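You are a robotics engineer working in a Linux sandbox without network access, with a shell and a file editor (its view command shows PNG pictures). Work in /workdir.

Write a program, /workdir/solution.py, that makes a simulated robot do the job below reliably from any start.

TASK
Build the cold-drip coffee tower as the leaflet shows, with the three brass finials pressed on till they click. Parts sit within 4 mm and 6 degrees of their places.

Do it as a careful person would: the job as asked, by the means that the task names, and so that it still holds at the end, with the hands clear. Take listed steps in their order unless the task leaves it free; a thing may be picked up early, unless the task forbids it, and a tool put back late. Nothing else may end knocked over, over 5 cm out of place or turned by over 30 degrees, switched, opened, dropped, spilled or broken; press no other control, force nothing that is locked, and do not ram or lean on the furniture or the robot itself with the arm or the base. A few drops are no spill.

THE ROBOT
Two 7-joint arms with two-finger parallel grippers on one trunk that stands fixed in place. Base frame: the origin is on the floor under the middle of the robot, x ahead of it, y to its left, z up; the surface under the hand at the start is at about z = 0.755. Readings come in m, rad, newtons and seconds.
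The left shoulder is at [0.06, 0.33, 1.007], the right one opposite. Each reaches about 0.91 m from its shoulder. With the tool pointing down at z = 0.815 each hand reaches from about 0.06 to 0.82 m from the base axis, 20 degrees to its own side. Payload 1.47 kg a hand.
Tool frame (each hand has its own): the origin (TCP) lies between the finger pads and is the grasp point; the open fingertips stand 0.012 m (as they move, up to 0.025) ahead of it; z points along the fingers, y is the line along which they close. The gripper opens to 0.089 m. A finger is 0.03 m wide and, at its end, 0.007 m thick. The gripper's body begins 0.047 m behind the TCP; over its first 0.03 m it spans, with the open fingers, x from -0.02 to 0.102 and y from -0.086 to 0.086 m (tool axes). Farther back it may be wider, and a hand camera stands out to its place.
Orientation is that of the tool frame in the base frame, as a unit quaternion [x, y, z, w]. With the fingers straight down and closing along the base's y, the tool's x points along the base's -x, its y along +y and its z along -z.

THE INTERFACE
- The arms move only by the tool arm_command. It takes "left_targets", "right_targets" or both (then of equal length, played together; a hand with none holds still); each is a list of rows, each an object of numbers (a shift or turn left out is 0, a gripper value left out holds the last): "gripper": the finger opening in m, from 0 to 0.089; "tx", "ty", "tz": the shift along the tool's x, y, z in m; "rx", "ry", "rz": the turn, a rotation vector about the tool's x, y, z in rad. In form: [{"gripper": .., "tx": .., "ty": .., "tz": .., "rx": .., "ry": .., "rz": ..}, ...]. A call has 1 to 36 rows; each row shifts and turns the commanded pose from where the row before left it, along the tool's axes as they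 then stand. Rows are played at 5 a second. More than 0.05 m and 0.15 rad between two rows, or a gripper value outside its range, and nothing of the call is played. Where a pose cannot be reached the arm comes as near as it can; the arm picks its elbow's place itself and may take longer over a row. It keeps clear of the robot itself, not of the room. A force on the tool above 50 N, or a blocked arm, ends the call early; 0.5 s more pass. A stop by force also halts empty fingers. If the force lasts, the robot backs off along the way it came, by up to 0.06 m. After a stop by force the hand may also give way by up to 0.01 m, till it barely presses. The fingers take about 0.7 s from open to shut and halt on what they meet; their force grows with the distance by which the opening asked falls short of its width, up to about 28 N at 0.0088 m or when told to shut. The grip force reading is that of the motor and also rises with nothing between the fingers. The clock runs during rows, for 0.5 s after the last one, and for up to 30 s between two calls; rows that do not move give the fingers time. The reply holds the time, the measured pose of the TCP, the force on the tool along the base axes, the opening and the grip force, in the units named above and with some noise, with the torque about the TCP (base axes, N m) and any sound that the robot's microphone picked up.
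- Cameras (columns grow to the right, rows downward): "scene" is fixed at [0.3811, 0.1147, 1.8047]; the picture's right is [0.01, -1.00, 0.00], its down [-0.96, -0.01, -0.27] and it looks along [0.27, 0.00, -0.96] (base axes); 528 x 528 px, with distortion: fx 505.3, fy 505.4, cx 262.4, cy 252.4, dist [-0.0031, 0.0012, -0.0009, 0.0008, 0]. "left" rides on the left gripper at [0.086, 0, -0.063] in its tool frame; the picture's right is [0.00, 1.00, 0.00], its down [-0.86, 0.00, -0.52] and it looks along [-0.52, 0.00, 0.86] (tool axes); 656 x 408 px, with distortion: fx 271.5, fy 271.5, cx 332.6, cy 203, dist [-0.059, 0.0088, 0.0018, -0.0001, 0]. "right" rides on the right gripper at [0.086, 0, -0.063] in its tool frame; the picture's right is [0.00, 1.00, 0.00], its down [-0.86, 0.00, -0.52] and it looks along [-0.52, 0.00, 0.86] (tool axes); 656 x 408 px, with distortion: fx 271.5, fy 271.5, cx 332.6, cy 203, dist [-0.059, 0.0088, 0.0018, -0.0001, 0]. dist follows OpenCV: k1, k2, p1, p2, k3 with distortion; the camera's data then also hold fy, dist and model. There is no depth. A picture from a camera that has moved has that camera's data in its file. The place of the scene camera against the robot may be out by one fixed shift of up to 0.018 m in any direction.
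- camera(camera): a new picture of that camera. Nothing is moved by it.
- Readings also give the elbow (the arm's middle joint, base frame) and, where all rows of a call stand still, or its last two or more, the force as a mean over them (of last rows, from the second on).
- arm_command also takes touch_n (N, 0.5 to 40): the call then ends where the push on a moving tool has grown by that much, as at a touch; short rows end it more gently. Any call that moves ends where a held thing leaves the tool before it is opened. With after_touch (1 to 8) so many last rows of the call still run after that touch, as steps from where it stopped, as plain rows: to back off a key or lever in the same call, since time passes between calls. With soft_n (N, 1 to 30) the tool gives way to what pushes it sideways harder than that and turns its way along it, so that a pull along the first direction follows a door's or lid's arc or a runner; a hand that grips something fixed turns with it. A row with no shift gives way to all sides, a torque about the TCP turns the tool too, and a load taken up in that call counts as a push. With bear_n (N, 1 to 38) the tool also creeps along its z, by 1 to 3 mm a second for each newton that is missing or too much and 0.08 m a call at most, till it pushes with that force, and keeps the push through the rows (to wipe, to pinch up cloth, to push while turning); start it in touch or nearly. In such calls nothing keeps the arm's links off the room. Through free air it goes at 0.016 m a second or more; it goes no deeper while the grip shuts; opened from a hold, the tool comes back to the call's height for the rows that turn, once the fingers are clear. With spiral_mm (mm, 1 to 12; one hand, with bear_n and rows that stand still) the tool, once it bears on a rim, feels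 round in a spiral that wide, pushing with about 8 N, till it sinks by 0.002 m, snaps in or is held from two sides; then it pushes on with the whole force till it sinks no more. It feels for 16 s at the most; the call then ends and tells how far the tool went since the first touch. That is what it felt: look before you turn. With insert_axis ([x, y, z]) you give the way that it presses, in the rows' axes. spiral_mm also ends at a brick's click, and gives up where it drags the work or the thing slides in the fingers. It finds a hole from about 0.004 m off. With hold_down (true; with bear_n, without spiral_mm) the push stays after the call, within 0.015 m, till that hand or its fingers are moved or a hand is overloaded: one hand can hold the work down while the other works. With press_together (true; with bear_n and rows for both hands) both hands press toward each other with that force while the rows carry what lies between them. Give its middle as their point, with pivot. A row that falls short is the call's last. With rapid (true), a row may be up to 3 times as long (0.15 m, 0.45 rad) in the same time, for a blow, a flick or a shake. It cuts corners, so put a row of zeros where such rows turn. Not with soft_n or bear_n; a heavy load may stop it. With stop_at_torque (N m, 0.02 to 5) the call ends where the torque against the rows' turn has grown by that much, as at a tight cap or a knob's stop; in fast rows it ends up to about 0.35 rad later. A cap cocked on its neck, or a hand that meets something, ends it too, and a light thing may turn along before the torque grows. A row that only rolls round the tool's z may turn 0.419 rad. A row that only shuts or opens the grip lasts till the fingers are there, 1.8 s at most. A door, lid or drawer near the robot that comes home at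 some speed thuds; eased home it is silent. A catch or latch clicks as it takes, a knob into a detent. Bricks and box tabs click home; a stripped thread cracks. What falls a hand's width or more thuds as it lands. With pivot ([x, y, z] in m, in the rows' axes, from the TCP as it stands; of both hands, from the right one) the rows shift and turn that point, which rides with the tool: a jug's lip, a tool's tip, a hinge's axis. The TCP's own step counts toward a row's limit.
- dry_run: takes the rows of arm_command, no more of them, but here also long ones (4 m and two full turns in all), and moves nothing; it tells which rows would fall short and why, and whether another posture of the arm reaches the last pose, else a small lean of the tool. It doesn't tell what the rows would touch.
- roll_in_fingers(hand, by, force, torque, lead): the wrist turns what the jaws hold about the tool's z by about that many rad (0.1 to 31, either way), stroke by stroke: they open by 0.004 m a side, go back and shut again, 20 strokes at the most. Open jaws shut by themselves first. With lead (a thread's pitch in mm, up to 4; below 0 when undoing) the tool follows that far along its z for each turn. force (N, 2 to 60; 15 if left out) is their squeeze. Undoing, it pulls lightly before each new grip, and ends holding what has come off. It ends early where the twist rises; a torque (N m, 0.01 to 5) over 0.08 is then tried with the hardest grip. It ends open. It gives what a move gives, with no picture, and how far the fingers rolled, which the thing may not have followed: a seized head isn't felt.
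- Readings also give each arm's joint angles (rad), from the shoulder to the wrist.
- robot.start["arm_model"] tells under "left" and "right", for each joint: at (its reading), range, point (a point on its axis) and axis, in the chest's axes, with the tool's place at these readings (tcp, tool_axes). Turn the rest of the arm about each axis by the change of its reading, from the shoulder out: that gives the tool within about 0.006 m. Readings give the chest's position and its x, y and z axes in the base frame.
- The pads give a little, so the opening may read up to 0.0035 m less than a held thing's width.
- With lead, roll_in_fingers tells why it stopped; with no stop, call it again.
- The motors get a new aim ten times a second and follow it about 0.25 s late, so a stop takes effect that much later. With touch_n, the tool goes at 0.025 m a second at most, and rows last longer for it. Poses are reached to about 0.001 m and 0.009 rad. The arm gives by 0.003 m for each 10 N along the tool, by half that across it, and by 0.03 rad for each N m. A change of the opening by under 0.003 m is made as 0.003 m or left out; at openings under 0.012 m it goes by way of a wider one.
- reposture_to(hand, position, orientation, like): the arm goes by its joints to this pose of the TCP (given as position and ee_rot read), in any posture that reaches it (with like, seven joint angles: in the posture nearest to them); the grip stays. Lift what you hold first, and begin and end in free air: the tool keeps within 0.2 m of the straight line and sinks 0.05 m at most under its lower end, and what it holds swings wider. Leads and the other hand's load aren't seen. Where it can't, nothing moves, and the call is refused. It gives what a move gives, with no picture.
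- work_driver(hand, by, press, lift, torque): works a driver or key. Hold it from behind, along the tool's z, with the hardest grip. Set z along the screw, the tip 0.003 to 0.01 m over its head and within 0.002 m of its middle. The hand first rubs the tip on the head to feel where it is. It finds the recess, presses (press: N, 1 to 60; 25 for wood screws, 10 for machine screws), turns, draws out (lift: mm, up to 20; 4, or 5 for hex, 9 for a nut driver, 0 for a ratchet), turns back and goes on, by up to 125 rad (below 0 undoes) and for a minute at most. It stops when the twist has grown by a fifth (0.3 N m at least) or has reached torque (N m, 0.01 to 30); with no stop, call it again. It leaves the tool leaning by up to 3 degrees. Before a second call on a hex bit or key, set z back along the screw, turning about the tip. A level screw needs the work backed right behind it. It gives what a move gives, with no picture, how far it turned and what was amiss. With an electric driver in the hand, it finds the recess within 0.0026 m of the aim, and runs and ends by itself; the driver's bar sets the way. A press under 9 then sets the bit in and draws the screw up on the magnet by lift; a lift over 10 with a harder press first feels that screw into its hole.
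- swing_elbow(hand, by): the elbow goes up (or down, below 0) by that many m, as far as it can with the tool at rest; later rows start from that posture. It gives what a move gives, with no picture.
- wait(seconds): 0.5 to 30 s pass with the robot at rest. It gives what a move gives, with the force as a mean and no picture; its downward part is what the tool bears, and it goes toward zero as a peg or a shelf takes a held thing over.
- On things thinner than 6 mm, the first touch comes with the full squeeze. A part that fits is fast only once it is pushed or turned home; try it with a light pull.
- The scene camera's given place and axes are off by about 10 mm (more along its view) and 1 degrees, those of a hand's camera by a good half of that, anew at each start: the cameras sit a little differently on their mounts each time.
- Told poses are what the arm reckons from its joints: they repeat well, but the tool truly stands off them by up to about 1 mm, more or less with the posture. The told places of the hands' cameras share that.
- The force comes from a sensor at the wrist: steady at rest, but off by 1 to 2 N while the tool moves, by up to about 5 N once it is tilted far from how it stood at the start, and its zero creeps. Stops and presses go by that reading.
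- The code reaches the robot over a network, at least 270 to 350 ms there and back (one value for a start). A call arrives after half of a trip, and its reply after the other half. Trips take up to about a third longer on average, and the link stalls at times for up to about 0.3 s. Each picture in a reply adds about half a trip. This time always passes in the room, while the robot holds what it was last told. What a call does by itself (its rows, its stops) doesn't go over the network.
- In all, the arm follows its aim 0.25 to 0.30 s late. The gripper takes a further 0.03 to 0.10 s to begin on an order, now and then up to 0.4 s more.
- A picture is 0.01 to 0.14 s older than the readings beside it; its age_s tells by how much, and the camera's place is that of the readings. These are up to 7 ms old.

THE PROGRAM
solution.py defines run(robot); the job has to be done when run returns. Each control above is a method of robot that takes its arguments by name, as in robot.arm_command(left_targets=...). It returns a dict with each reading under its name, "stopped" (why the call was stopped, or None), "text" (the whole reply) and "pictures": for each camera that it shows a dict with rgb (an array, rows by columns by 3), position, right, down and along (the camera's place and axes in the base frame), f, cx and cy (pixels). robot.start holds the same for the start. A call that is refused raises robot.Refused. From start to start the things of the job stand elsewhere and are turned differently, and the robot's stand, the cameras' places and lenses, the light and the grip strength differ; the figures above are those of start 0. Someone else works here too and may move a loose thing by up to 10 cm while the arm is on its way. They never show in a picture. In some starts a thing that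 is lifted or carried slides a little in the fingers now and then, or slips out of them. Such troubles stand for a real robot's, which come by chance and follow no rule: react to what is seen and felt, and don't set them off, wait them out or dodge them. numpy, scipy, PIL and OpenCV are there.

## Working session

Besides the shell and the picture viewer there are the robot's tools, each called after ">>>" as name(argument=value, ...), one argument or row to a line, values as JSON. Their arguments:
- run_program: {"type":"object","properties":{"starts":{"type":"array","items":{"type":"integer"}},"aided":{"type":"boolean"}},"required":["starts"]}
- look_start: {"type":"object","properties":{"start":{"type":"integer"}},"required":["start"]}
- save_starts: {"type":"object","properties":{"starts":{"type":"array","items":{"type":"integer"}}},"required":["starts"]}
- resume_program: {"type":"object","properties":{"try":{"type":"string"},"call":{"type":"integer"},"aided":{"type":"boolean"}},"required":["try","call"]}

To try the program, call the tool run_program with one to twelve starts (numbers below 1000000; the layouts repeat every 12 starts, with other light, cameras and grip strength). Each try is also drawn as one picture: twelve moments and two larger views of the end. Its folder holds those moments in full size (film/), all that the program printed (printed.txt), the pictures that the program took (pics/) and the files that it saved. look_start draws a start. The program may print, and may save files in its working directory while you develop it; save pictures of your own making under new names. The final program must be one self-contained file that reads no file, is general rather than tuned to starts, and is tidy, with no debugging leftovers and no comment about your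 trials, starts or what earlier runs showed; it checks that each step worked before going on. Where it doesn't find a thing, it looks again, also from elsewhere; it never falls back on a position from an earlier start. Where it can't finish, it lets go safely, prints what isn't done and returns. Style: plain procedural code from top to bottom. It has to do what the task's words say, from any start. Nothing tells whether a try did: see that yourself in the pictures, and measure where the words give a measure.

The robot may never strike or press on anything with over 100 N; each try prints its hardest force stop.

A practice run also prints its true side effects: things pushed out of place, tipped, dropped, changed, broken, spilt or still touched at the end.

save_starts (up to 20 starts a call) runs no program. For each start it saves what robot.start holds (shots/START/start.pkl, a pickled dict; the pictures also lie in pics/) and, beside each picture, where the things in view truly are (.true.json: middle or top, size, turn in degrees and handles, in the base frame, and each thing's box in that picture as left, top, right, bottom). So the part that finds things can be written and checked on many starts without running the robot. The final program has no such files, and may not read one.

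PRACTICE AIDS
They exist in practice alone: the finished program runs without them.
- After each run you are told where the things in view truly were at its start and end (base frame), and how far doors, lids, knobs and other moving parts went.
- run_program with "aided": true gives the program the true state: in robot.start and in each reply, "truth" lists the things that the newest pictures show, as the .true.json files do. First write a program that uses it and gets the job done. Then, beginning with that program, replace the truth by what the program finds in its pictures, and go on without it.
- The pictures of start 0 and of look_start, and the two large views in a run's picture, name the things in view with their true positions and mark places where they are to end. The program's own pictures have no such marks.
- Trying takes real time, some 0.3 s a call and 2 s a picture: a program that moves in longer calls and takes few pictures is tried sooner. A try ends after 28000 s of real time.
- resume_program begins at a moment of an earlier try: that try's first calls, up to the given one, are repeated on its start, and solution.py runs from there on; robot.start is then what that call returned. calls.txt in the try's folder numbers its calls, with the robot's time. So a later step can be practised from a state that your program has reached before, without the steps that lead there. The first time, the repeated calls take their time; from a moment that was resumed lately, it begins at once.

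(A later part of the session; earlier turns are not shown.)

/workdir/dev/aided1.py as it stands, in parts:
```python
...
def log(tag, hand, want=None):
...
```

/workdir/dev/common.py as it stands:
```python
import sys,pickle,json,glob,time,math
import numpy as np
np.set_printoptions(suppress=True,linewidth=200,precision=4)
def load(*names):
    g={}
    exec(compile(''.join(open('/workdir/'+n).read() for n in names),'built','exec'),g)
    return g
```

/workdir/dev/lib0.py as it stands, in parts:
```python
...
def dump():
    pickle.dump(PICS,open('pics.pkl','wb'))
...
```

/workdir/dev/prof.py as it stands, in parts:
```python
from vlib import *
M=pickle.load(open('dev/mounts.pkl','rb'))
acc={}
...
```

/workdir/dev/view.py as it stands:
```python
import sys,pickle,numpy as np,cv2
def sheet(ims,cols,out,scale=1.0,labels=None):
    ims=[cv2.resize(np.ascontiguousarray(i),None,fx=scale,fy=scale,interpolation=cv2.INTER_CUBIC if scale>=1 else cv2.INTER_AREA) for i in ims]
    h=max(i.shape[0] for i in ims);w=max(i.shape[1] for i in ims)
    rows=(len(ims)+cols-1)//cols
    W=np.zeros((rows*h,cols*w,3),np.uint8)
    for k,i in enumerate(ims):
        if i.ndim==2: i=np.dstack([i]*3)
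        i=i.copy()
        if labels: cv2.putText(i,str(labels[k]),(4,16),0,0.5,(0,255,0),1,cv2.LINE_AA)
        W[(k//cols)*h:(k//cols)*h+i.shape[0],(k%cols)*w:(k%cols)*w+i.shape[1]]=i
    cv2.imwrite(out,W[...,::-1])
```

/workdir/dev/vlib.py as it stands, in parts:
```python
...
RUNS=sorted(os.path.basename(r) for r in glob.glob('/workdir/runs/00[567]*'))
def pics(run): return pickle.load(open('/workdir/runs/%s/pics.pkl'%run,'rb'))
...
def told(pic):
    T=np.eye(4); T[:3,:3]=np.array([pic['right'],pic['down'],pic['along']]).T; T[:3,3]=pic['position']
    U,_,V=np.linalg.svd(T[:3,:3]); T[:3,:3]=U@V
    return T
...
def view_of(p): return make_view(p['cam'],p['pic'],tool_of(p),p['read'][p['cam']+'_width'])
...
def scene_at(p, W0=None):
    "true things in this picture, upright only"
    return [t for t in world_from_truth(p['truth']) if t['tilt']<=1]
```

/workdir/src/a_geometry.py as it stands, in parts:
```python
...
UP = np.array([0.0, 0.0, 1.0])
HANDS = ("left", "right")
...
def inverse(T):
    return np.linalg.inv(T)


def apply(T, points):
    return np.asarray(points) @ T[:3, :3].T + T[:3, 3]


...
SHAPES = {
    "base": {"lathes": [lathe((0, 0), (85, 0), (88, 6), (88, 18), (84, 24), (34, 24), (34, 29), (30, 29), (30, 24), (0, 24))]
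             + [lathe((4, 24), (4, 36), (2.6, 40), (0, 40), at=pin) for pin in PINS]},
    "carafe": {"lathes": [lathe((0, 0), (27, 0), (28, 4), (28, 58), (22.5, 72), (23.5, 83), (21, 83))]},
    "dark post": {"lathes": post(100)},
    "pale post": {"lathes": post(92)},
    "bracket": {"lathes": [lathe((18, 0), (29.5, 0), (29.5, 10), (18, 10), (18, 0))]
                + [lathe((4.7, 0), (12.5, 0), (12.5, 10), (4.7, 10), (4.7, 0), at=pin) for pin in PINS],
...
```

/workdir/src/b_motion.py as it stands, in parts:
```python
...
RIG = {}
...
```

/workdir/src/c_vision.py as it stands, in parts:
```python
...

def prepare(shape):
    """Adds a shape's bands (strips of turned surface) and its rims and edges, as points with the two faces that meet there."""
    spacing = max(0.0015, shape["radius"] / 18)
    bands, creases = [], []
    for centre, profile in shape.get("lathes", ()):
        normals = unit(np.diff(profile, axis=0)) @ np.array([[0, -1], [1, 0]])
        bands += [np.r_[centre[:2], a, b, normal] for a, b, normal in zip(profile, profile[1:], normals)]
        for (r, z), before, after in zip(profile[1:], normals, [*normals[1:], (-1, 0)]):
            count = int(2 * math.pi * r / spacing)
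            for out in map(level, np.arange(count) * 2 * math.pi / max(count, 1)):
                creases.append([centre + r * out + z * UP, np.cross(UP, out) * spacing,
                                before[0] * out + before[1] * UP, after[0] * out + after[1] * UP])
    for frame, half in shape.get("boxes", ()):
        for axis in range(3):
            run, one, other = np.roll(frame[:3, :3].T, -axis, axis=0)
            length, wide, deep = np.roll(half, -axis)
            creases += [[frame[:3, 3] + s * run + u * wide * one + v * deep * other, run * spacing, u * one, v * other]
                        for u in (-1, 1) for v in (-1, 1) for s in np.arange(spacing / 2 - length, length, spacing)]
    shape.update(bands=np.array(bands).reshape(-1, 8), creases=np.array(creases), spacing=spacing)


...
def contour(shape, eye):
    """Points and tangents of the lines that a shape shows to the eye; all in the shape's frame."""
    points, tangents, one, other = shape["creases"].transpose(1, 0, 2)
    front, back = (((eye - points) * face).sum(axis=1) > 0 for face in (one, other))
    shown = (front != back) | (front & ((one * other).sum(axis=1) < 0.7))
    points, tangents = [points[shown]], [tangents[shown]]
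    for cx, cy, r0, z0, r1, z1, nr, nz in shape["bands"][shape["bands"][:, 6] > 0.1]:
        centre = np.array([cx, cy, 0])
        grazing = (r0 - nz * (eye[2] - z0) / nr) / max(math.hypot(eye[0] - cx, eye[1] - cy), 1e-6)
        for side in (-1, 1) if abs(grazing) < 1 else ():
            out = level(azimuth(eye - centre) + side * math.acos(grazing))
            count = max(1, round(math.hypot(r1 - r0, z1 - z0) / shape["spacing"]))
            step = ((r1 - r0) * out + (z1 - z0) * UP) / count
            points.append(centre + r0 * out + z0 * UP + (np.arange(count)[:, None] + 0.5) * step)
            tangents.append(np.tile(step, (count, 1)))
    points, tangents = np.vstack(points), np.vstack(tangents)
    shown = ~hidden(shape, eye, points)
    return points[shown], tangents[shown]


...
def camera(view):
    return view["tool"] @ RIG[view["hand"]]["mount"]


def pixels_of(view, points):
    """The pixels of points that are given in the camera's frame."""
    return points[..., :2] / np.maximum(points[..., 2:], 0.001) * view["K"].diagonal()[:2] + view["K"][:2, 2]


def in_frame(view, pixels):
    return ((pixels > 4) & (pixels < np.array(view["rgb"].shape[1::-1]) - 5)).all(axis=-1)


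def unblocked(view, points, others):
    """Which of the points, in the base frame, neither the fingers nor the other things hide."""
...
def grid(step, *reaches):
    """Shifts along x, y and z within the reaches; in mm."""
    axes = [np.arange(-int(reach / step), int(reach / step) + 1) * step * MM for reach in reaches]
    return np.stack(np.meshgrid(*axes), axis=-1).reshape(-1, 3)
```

View /workdir/v/a.png

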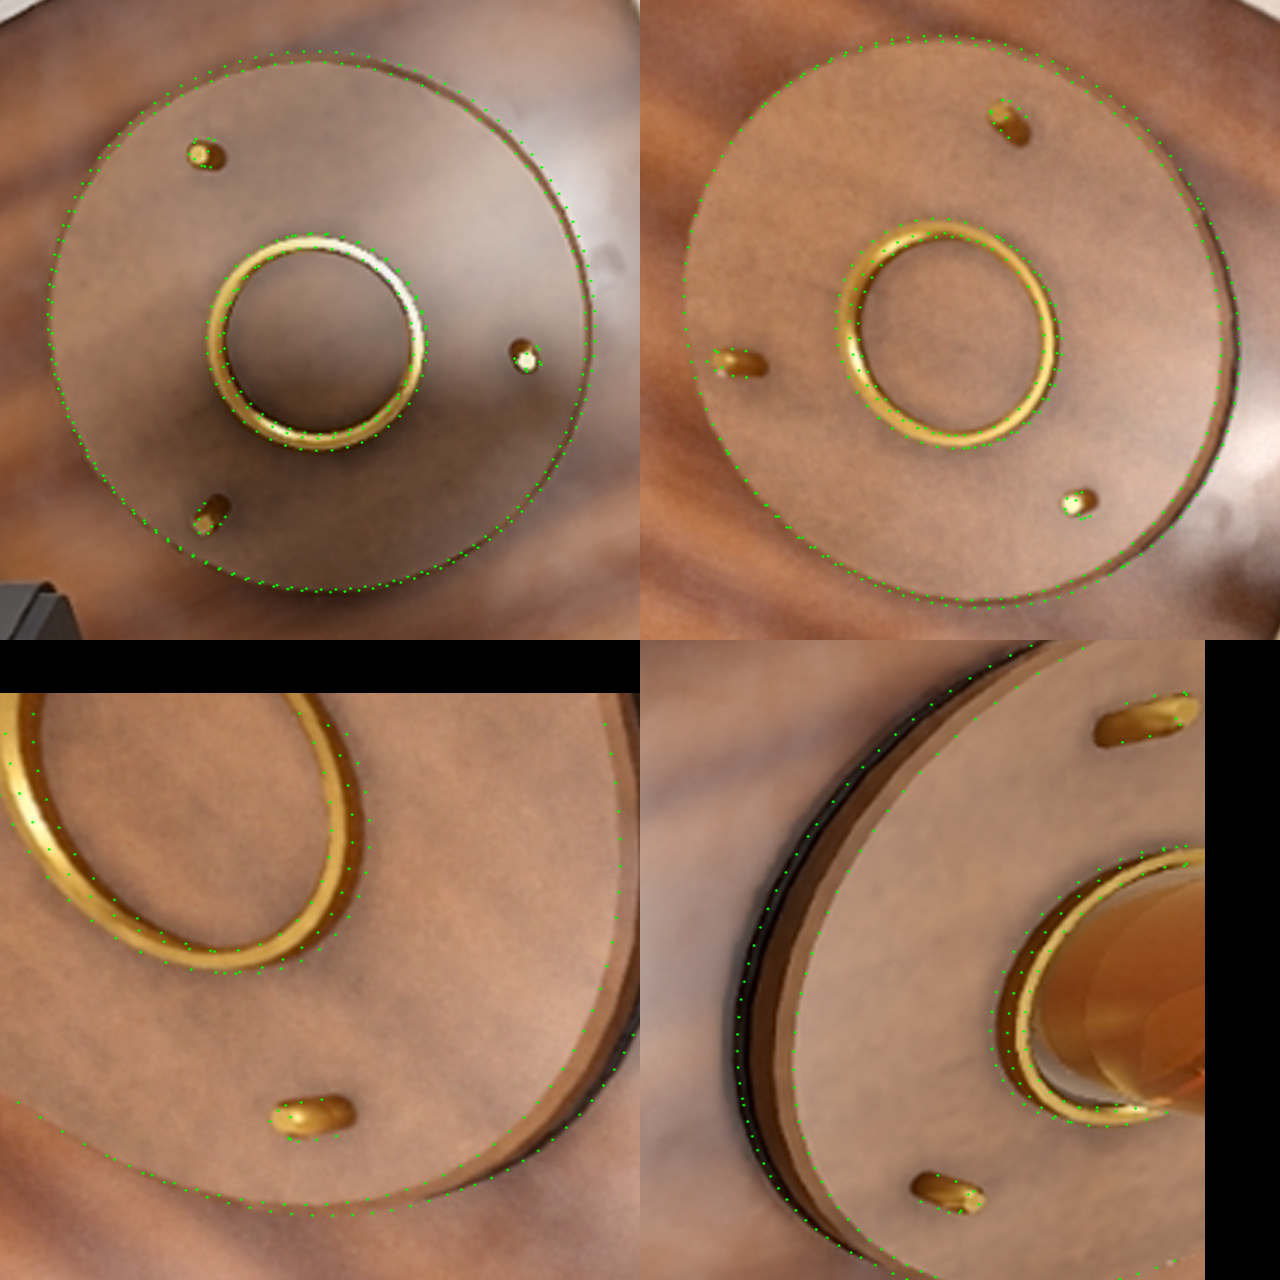

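```bash
cd /workdir && python - <<'E'
s=open('/workdir/src/a_geometry.py').read()
s=s.replace('(0, 0), (85, 0), (88, 6), (88, 18), (84, 24), (34, 24), (34, 29), (30, 29), (30, 24), (0, 24))','(0, 0), (88, 0), (88, 4), (86.5, 5), (86.5, 20), (84, 24), (33.2, 24), (33.2, 29), (30, 29), (30, 24), (0, 24))')
s=s.replace('(29.5, 0), (29.5, 10)','(29.2, 0), (29.2, 10)')
open('/workdir/src/a_geometry.py','w').write(s)
s=open('/workdir/src/c_vision.py').read()
s=s.replace('''    spacing = max(0.0015, shape["radius"] / 18)
    bands, creases = [], []
''','''    bands, creases = [], []
''')
s=s.replace('''            count = int(2 * math.pi * r / spacing)
            for out in map(level, np.arange(count) * 2 * math.pi / max(count, 1)):
                creases.append([centre + r * out + z * UP, np.cross(UP, out) * spacing,
                                before[0] * out + before[1] * UP, after[0] * out + after[1] * UP])
''','''            count = int(2 * math.pi * r / spacing_at(r))
            creases += [[centre + r * out + z * UP, np.cross(UP, out) * spacing_at(r),
                         before[0] * out + before[1] * UP, after[0] * out + after[1] * UP]
                        for out in map(level, np.linspace(0, 2 * math.pi, count, endpoint=False))]
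''')
s=s.replace('''            length, wide, deep = np.roll(half, -axis)
''','''            (length, wide, deep), spacing = np.roll(half, -axis), spacing_at(half.max())
''')
s=s.replace("creases=np.array(creases), spacing=spacing)","creases=np.array(creases))")
s=s.replace('/ shape["spacing"]))','/ spacing_at(r0)))')
s=s.replace('''def prepare(shape):''','''def spacing_at(size):
    return min(max(size / 9, 0.0015), 0.004)


def prepare(shape):''')
open('/workdir/src/c_vision.py','w').write(s)
E
python dev/prof.py | grep -E "base|bracket"
cat > dev/col.py <<'E'
from vlib import *
M=pickle.load(open('dev/mounts.pkl','rb'))
acc={}
def ch(c): c=c+8.; return np.stack([np.log(c[...,0]/c[...,1]),np.log(c[...,1]/c[...,2]),np.log(c[...,1])],-1)
for run in RUNS[1:]:
    P=pics(run)
    for h in HANDS: RIG[h]={'mount':M[run][h]}
    for p in P:
        if p['cam']=='scene' or not(p['tag'][:4] in('park','surv')): continue
        W=scene_at(p); v=view_of(p); eye=camera(v)
        def add(k,pts,t):
            px=pixels_of(v,apply(inverse(eye),pts)); ok=in_frame(v,px)&unblocked(v,pts,[u for u in W if u is not t])
            if ok.mean()>.6:
                c=v['rgb'][px[ok,1].round().astype(int),px[ok,0].round().astype(int)]
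                acc.setdefault(k,[]).append((run,p['cam'],np.median(ch(c),0),ch(c)))
        for t in W:
            S=SHAPES[t['kind']]; pts=S['points']*(.8,.8,.9) if t['kind']!='bracket' else S['points']
            add(t['kind'],apply(t['pose'],pts),t)
            if t['kind']=='finial': add('tray',t['pose'][:3,3]+grid(4,10,40,0)+(0.025,0,0),None)
            if t['kind']=='base': add('table',t['pose'][:3,3]+grid(6,20,80,0)+(-0.12,0,0),None)
for k,a in acc.items():
    m=np.array([x[2] for x in a]); print('%-10s'%k,len(m),'mean',m.mean(0).round(2),'sd',m.std(0).round(2),'min',m.min(0).round(2),'max',m.max(0).round(2))
im=np.full((900,900,3),255,np.uint8)
cols=[(230,25,75),(60,180,75),(200,200,0),(0,130,200),(245,130,48),(145,30,180),(70,220,220),(240,50,230),(0,0,0),(128,128,128),(0,100,100),(120,70,0),(128,0,0)]
for i,(k,a) in enumerate(acc.items()):
    for x in a: cv2.circle(im,(int(300+x[2][0]*600),int(700-x[2][1]*450)),3,cols[i],-1)
    cv2.putText(im,k,(10,20+20*i),0,.6,cols[i],2)
cv2.line(im,(300,0),(300,900),(0,0,0)); cv2.line(im,(0,700),(900,700),(0,0,0))
sheet([im],1,'v/a.png')
pickle.dump(acc,open('/tmp/col.pkl','wb'))
E
python dev/col.py
```

```text
('base', 0) (88,0) -0.21±0.4 -0.29±0.7 q0.39 | (88,4) +0.07±0.2 -0.06±0.6 q0.42 | (86.5,5) -0.09±0.4 -0.14±0.7 q0.34 | (86.5,20) +0.23±0.3 -0.69±0.9 q0.47 | (84,24) -0.04±0.1 +0.03±0.3 q0.56 | (33.2,24) -0.18±0.4 -0.16±0.7 q0.50 | (33.2,29) -0.05±0.2 +0.30±0.6 q0.65 | (30,29) +0.06±0.2 +0.06±0.5 q0.60 | (30,24) +0.23±0.4 +0.04±1.2 q0.43
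('base', 1) (4,24) +0.02±0.7 +0.00±1.5 q0.42 | (4,36) -0.08±0.5 -0.04±1.4 q0.41 | (2.6,40) -0.02±0.4 -0.16±0.9 q0.38
('bracket', 0) (29.2,0) -0.23±0.3 -0.03±0.6 q0.54 | (29.2,10) -0.08±0.1 -0.01±0.3 q0.30 | (18,10) +0.08±0.1 -0.11±0.4 q0.24
('bracket', 1) (12.5,0) -0.10±0.2 +0.10±0.4 q0.40 | (12.5,10) -0.06±0.1 -0.09±0.2 q0.28 | (4.7,10) -0.06±0.1 -0.09±0.3 q0.23
base       65 mean [0.32 0.27 4.68] sd [0.07 0.08 0.18] min [0.15 0.11 4.26] max [0.49 0.49 5.22]
table      79 mean [0.45 0.32 4.45] sd [0.07 0.08 0.22] min [0.2  0.06 3.83] max [0.59 0.49 5.02]
bracket    118 mean [0.33 0.31 4.54] sd [0.09 0.1  0.29] min [0.15 0.11 3.81] max [0.48 0.47 5.11]
filter     70 mean [0.04 0.04 5.35] sd [0.03 0.03 0.15] min [-0.01 -0.02  4.88] max [0.11 0.09 5.56]
lid        58 mean [0.32 0.3  4.6 ] sd [0.08 0.09 0.29] min [0.15 0.12 4.08] max [0.47 0.44 5.23]
finial     67 mean [0.28 0.78 4.91] sd [0.03 0.08 0.15] min [0.22 0.58 4.51] max [0.36 0.96 5.22]
tray       74 mean [0.05 0.12 5.4 ] sd [0.03 0.03 0.12] min [0.   0.02 4.92] max [0.14 0.2  5.57]
dark post  129 mean [0.35 0.37 4.35] sd [0.06 0.06 0.22] min [0.2  0.22 3.93] max [0.47 0.49 4.84]
pale post  108 mean [0.31 0.49 4.75] sd [0.05 0.06 0.18] min [0.21 0.34 4.37] max [0.43 0.62 5.21]
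carafe     67 mean [0.42 0.41 4.65] sd [0.1  0.06 0.16] min [0.27 0.26 4.36] max [0.64 0.52 5.  ]
chamber    50 mean [0.07 0.1  5.07] sd [0.03 0.03 0.15] min [0.01 0.01 4.79] max [0.13 0.16 5.34]
nozzle     36 mean [0.34 0.89 4.74] sd [0.13 0.26 0.38] min [0.   0.04 4.06] max [0.49 1.1  5.55]
reservoir  47 mean [-0.06 -0.06  4.94] sd [0.06 0.07 0.17] min [-0.17 -0.22  4.58] max [0.04 0.05 5.36]
```

View /workdir/v/a.png

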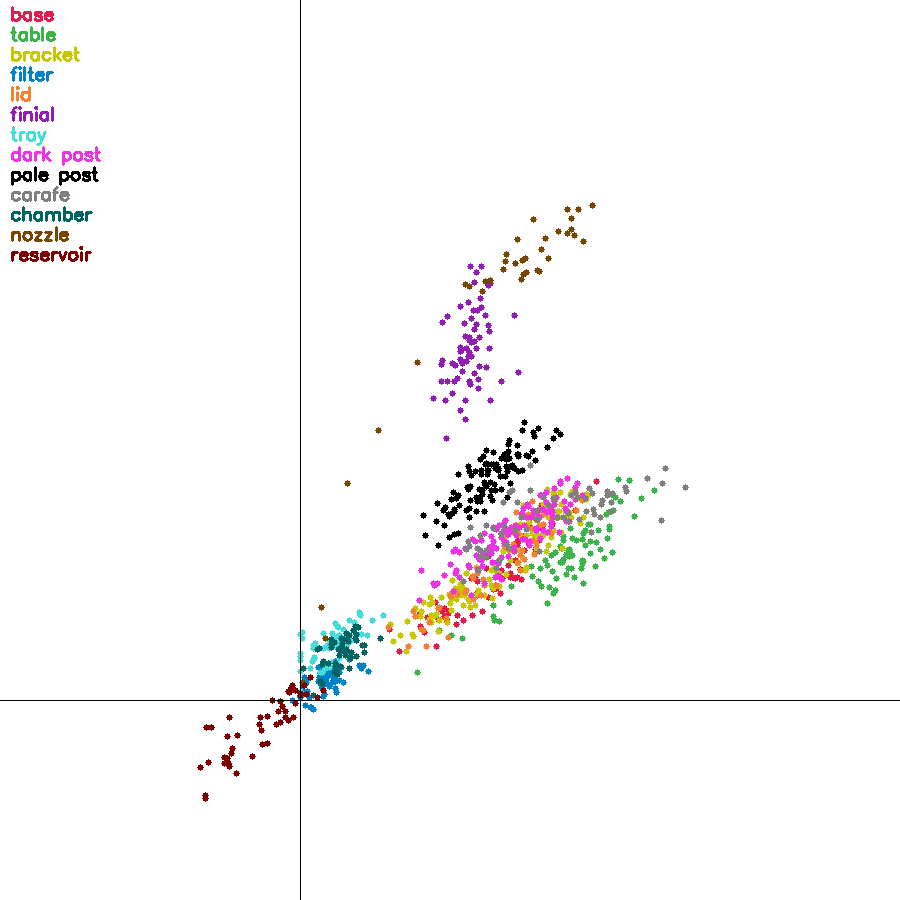

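```bash
cd /workdir && cat > dev/v4.py <<'E'
from vlib import *
ims=[];lab=[]
seen=set()
for run in RUNS[1:]:
    n=int(run.split('start')[1])%12
    if n in seen: continue
    seen.add(n)
    P=pics(run); p=[q for q in P if q['tag']=='scene'][0]; pic=p['pic']
    T=told(pic); xs=np.arange(1.2,0.35,-.0025); ys=np.arange(.8,-.75,-.0025)
    pts=np.stack([*np.meshgrid(xs,ys,indexing='ij'),np.full((len(xs),len(ys)),.755)],-1)
    q=apply(inverse(T),pts); uv=q[...,:2]/q[...,2:]*(pic['f'],pic['fy'])+(pic['cx'],pic['cy'])
    im=cv2.remap(pic['rgb'],uv.astype(np.float32),None,cv2.INTER_LINEAR)
    for x in (.8,.9,1.0): cv2.line(im,(0,int((1.2-x)/.0025)),(620,int((1.2-x)/.0025)),(0,255,0),1)
    ims.append(im); lab.append(run)
sheet(ims,3,'v/a.png',1,lab)
E
python dev/v4.py
```

```text
(no output)
```

View /workdir/v/a.png

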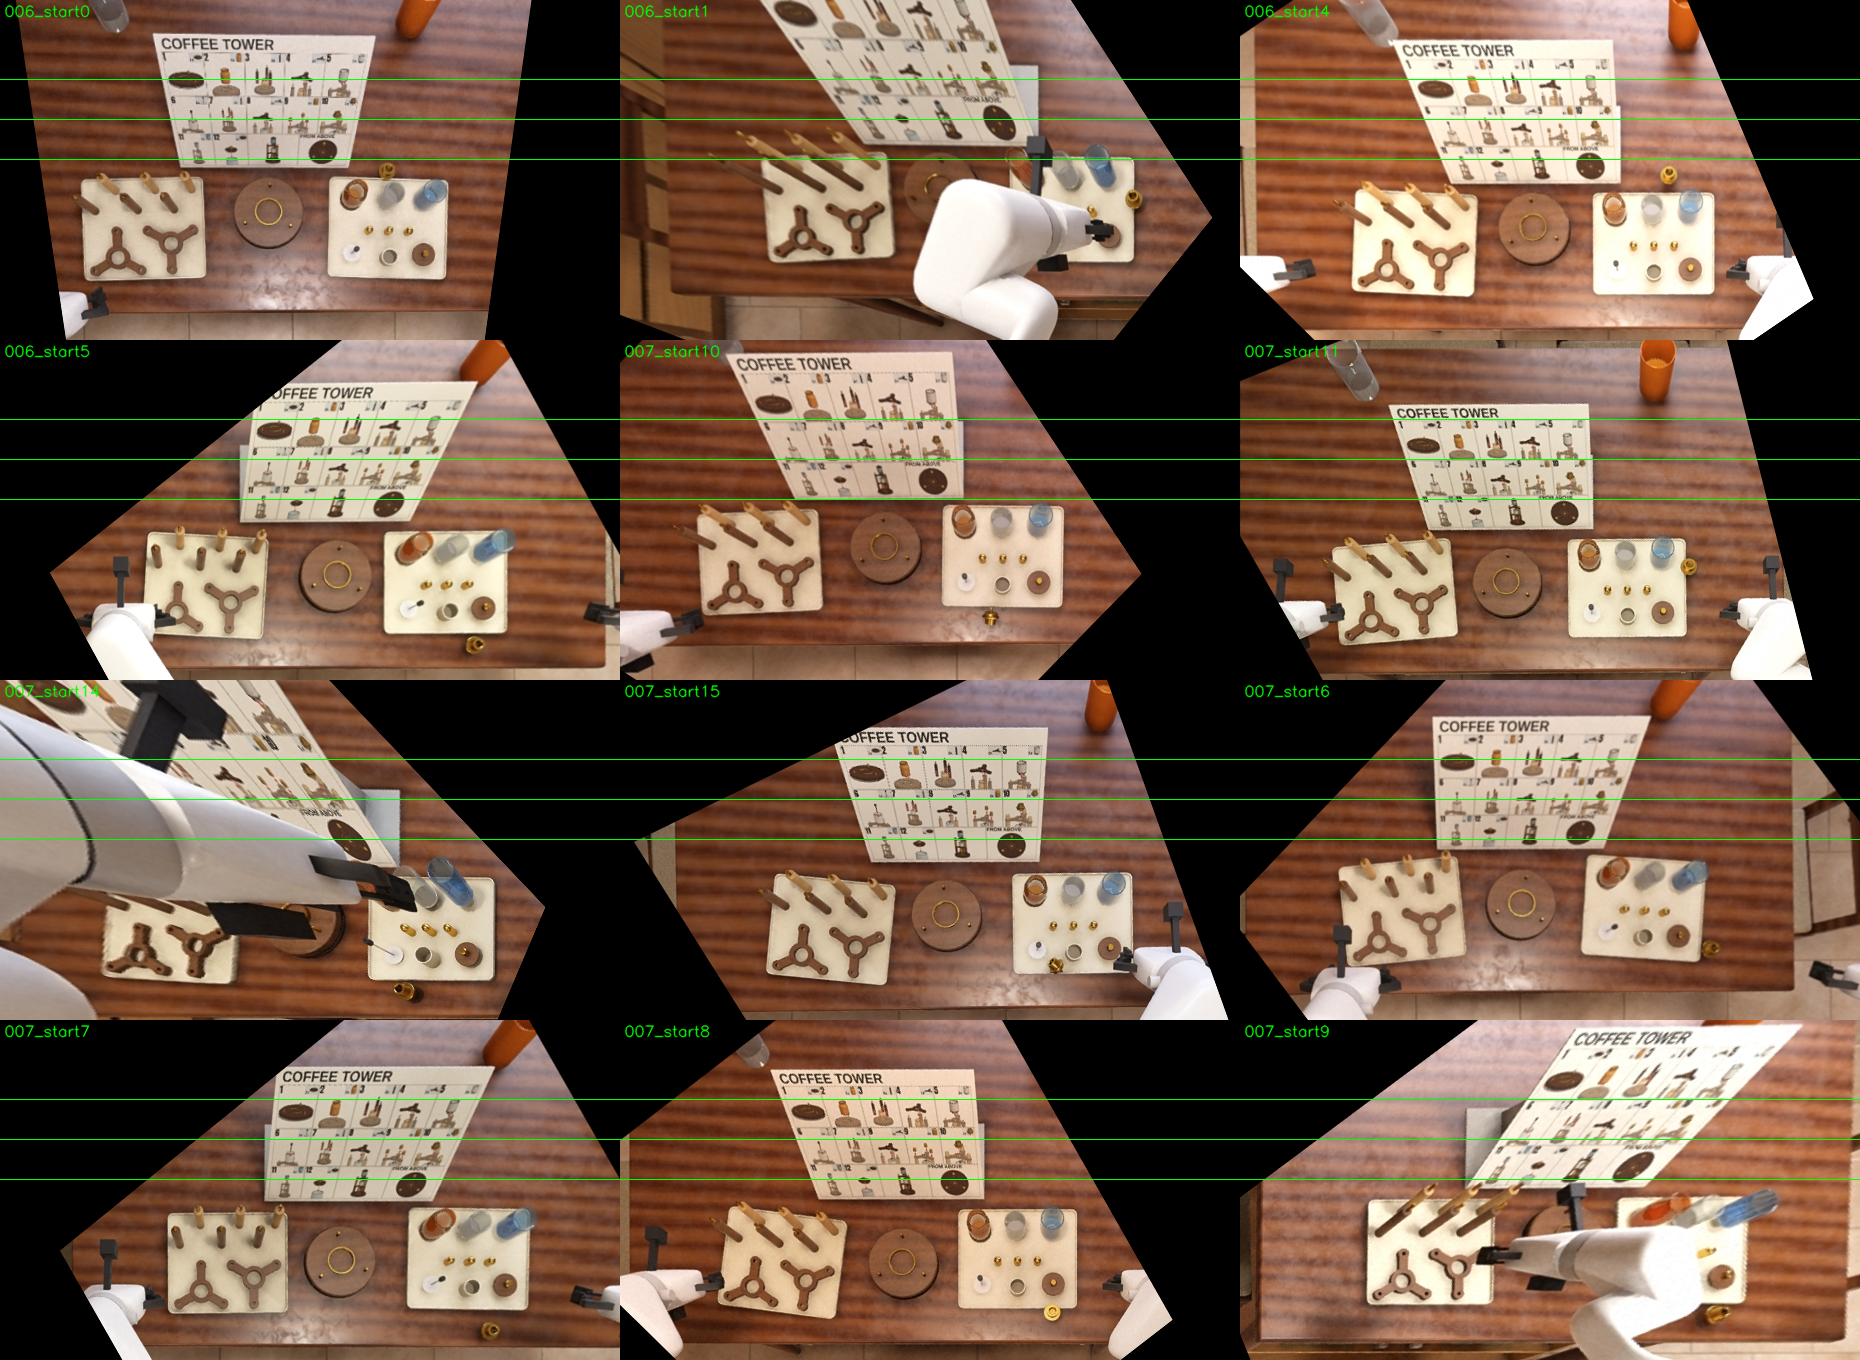

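```bash
cd /workdir && python - <<'E'
import pickle,numpy as np
np.set_printoptions(suppress=True,linewidth=200,precision=2)
acc=pickle.load(open('/tmp/col.pkl','rb'))
for k,a in acc.items():
    c=np.vstack([x[3][np.random.randint(len(x[3]),size=100)] for x in a]); w=(c[:,0]+c[:,1]); y=c[:,1]-c[:,0]
    q=[3,10,25,50,75,90,97]
    print('%-10s'%k,'warm',np.percentile(w,q),'yellow',np.percentile(y,q),'lum',np.exp(np.percentile(c[:,2],q)).round())
E
sed -n '/^def make_view/,/^def camera/p' src/c_vision.py
```

```text
base       warm [0.27 0.35 0.44 0.61 0.73 0.86 1.17] yellow [-0.12 -0.1  -0.07 -0.05 -0.01  0.03  0.37] lum [ 49.  73.  92. 106. 128. 150. 176.]
table      warm [0.36 0.53 0.66 0.78 0.89 0.99 1.08] yellow [-0.24 -0.21 -0.17 -0.13 -0.08 -0.05 -0.01] lum [ 47.  59.  72.  87. 102. 117. 139.]
bracket    warm [0.25 0.33 0.42 0.6  0.8  0.91 0.99] yellow [-0.11 -0.08 -0.05 -0.02  0.02  0.06  0.1 ] lum [ 40.  54.  71.  96. 126. 153. 180.]
filter     warm [-0.01  0.    0.05  0.09  0.16  0.25  0.37] yellow [-0.06 -0.04 -0.01  0.01  0.03  0.05  0.09] lum [ 48.  69. 149. 204. 233. 253. 263.]
lid        warm [0.26 0.35 0.48 0.67 0.81 1.18 1.53] yellow [-0.11 -0.08 -0.06 -0.02  0.07  0.49  0.63] lum [ 50.  61.  79. 100. 134. 167. 237.]
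finial     warm [0.31 0.51 0.79 1.07 1.3  1.47 1.65] yellow [0.18 0.26 0.35 0.5  0.65 0.73 0.85] lum [ 80.  92. 113. 138. 164. 208. 248.]
tray       warm [0.07 0.1  0.14 0.18 0.21 0.26 0.31] yellow [0.01 0.03 0.05 0.07 0.09 0.1  0.12] lum [151. 190. 210. 225. 238. 255. 263.]
dark post  warm [0.43 0.51 0.61 0.74 0.87 1.18 1.63] yellow [-0.1  -0.06 -0.02  0.03  0.07  0.33  0.6 ] lum [ 45.  54.  63.  76.  96. 116. 137.]
pale post  warm [0.55 0.61 0.7  0.81 0.92 1.26 1.74] yellow [0.09 0.11 0.15 0.18 0.22 0.43 0.69] lum [ 68.  81.  97. 117. 137. 162. 183.]
carafe     warm [0.36 0.46 0.61 0.83 1.12 1.58 2.04] yellow [-0.19 -0.11 -0.03  0.04  0.09  0.23  0.33] lum [ 55.  66.  83. 103. 127. 151. 174.]
chamber    warm [0.03 0.08 0.13 0.18 0.22 0.25 0.28] yellow [-0.03 -0.01  0.01  0.03  0.06  0.09  0.11] lum [118. 128. 140. 161. 184. 209. 229.]
nozzle     warm [0.1  0.59 1.05 1.32 1.67 2.04 2.35] yellow [0.04 0.26 0.46 0.58 0.71 0.89 1.12] lum [ 30.  50.  74. 108. 146. 223. 252.]
reservoir  warm [-0.47 -0.37 -0.27 -0.11  0.02  0.1   0.16] yellow [-0.07 -0.05 -0.02  0.02  0.05  0.09  0.12] lum [ 94. 107. 122. 143. 165. 189. 214.]
def make_view(hand, picture, at, opening):
    """A picture without distortion, with its edges: their strength and doubled angle as one complex number."""
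    K = np.array([[picture["f"], 0, picture["cx"]], [0, picture["fy"], picture["cy"]], [0, 0, 1]])
    maps = cv2.initUndistortRectifyMap(K, np.array(picture["dist"], float), None, K, picture["rgb"].shape[1::-1], cv2.CV_32FC1)
    rgb = cv2.remap(picture["rgb"], *maps, cv2.INTER_CUBIC, borderMode=cv2.BORDER_REPLICATE)
    return {"hand": hand, "tool": at, "fingers": {"boxes": hand_boxes(opening + 0.0)[:10]}, "K": K, "rgb": rgb, **edges_of(rgb)}


def edges_of(rgb):
    smooth = cv2.GaussianBlur(rgb.astype(np.float32), (0, 0), 0.6)
    slope = (cv2.Scharr(smooth, -1, 1, 0) + 1j * cv2.Scharr(smooth, -1, 0, 1)) / 32
    edges = (slope ** 2).sum(axis=2).astype(np.complex64)
    faint = 1.5 + 0.02 * cv2.GaussianBlur(smooth.mean(axis=2), (0, 0), 3)
    size = np.sqrt(np.abs(edges))
    ridge = np.maximum(size - cv2.GaussianBlur(size, (0, 0), 2), 0)
    strength = ridge ** 2 / (ridge ** 2 + faint ** 2 / 2)
    echoes = []
    for angle in np.arange(BINS) * 2 * math.pi / BINS:
        echo = strength * np.maximum(np.cos(np.angle(edges) - np.float32(angle)), 0) ** 4
        echoes.append(255 * cv2.GaussianBlur(cv2.dilate(echo, np.ones((3, 3))), (0, 0), 0.8))
    return {"edges": np.dstack([edges.real, edges.imag]), "faint": faint, "echoes": np.array(echoes, np.uint8)}


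def camera(view):
```

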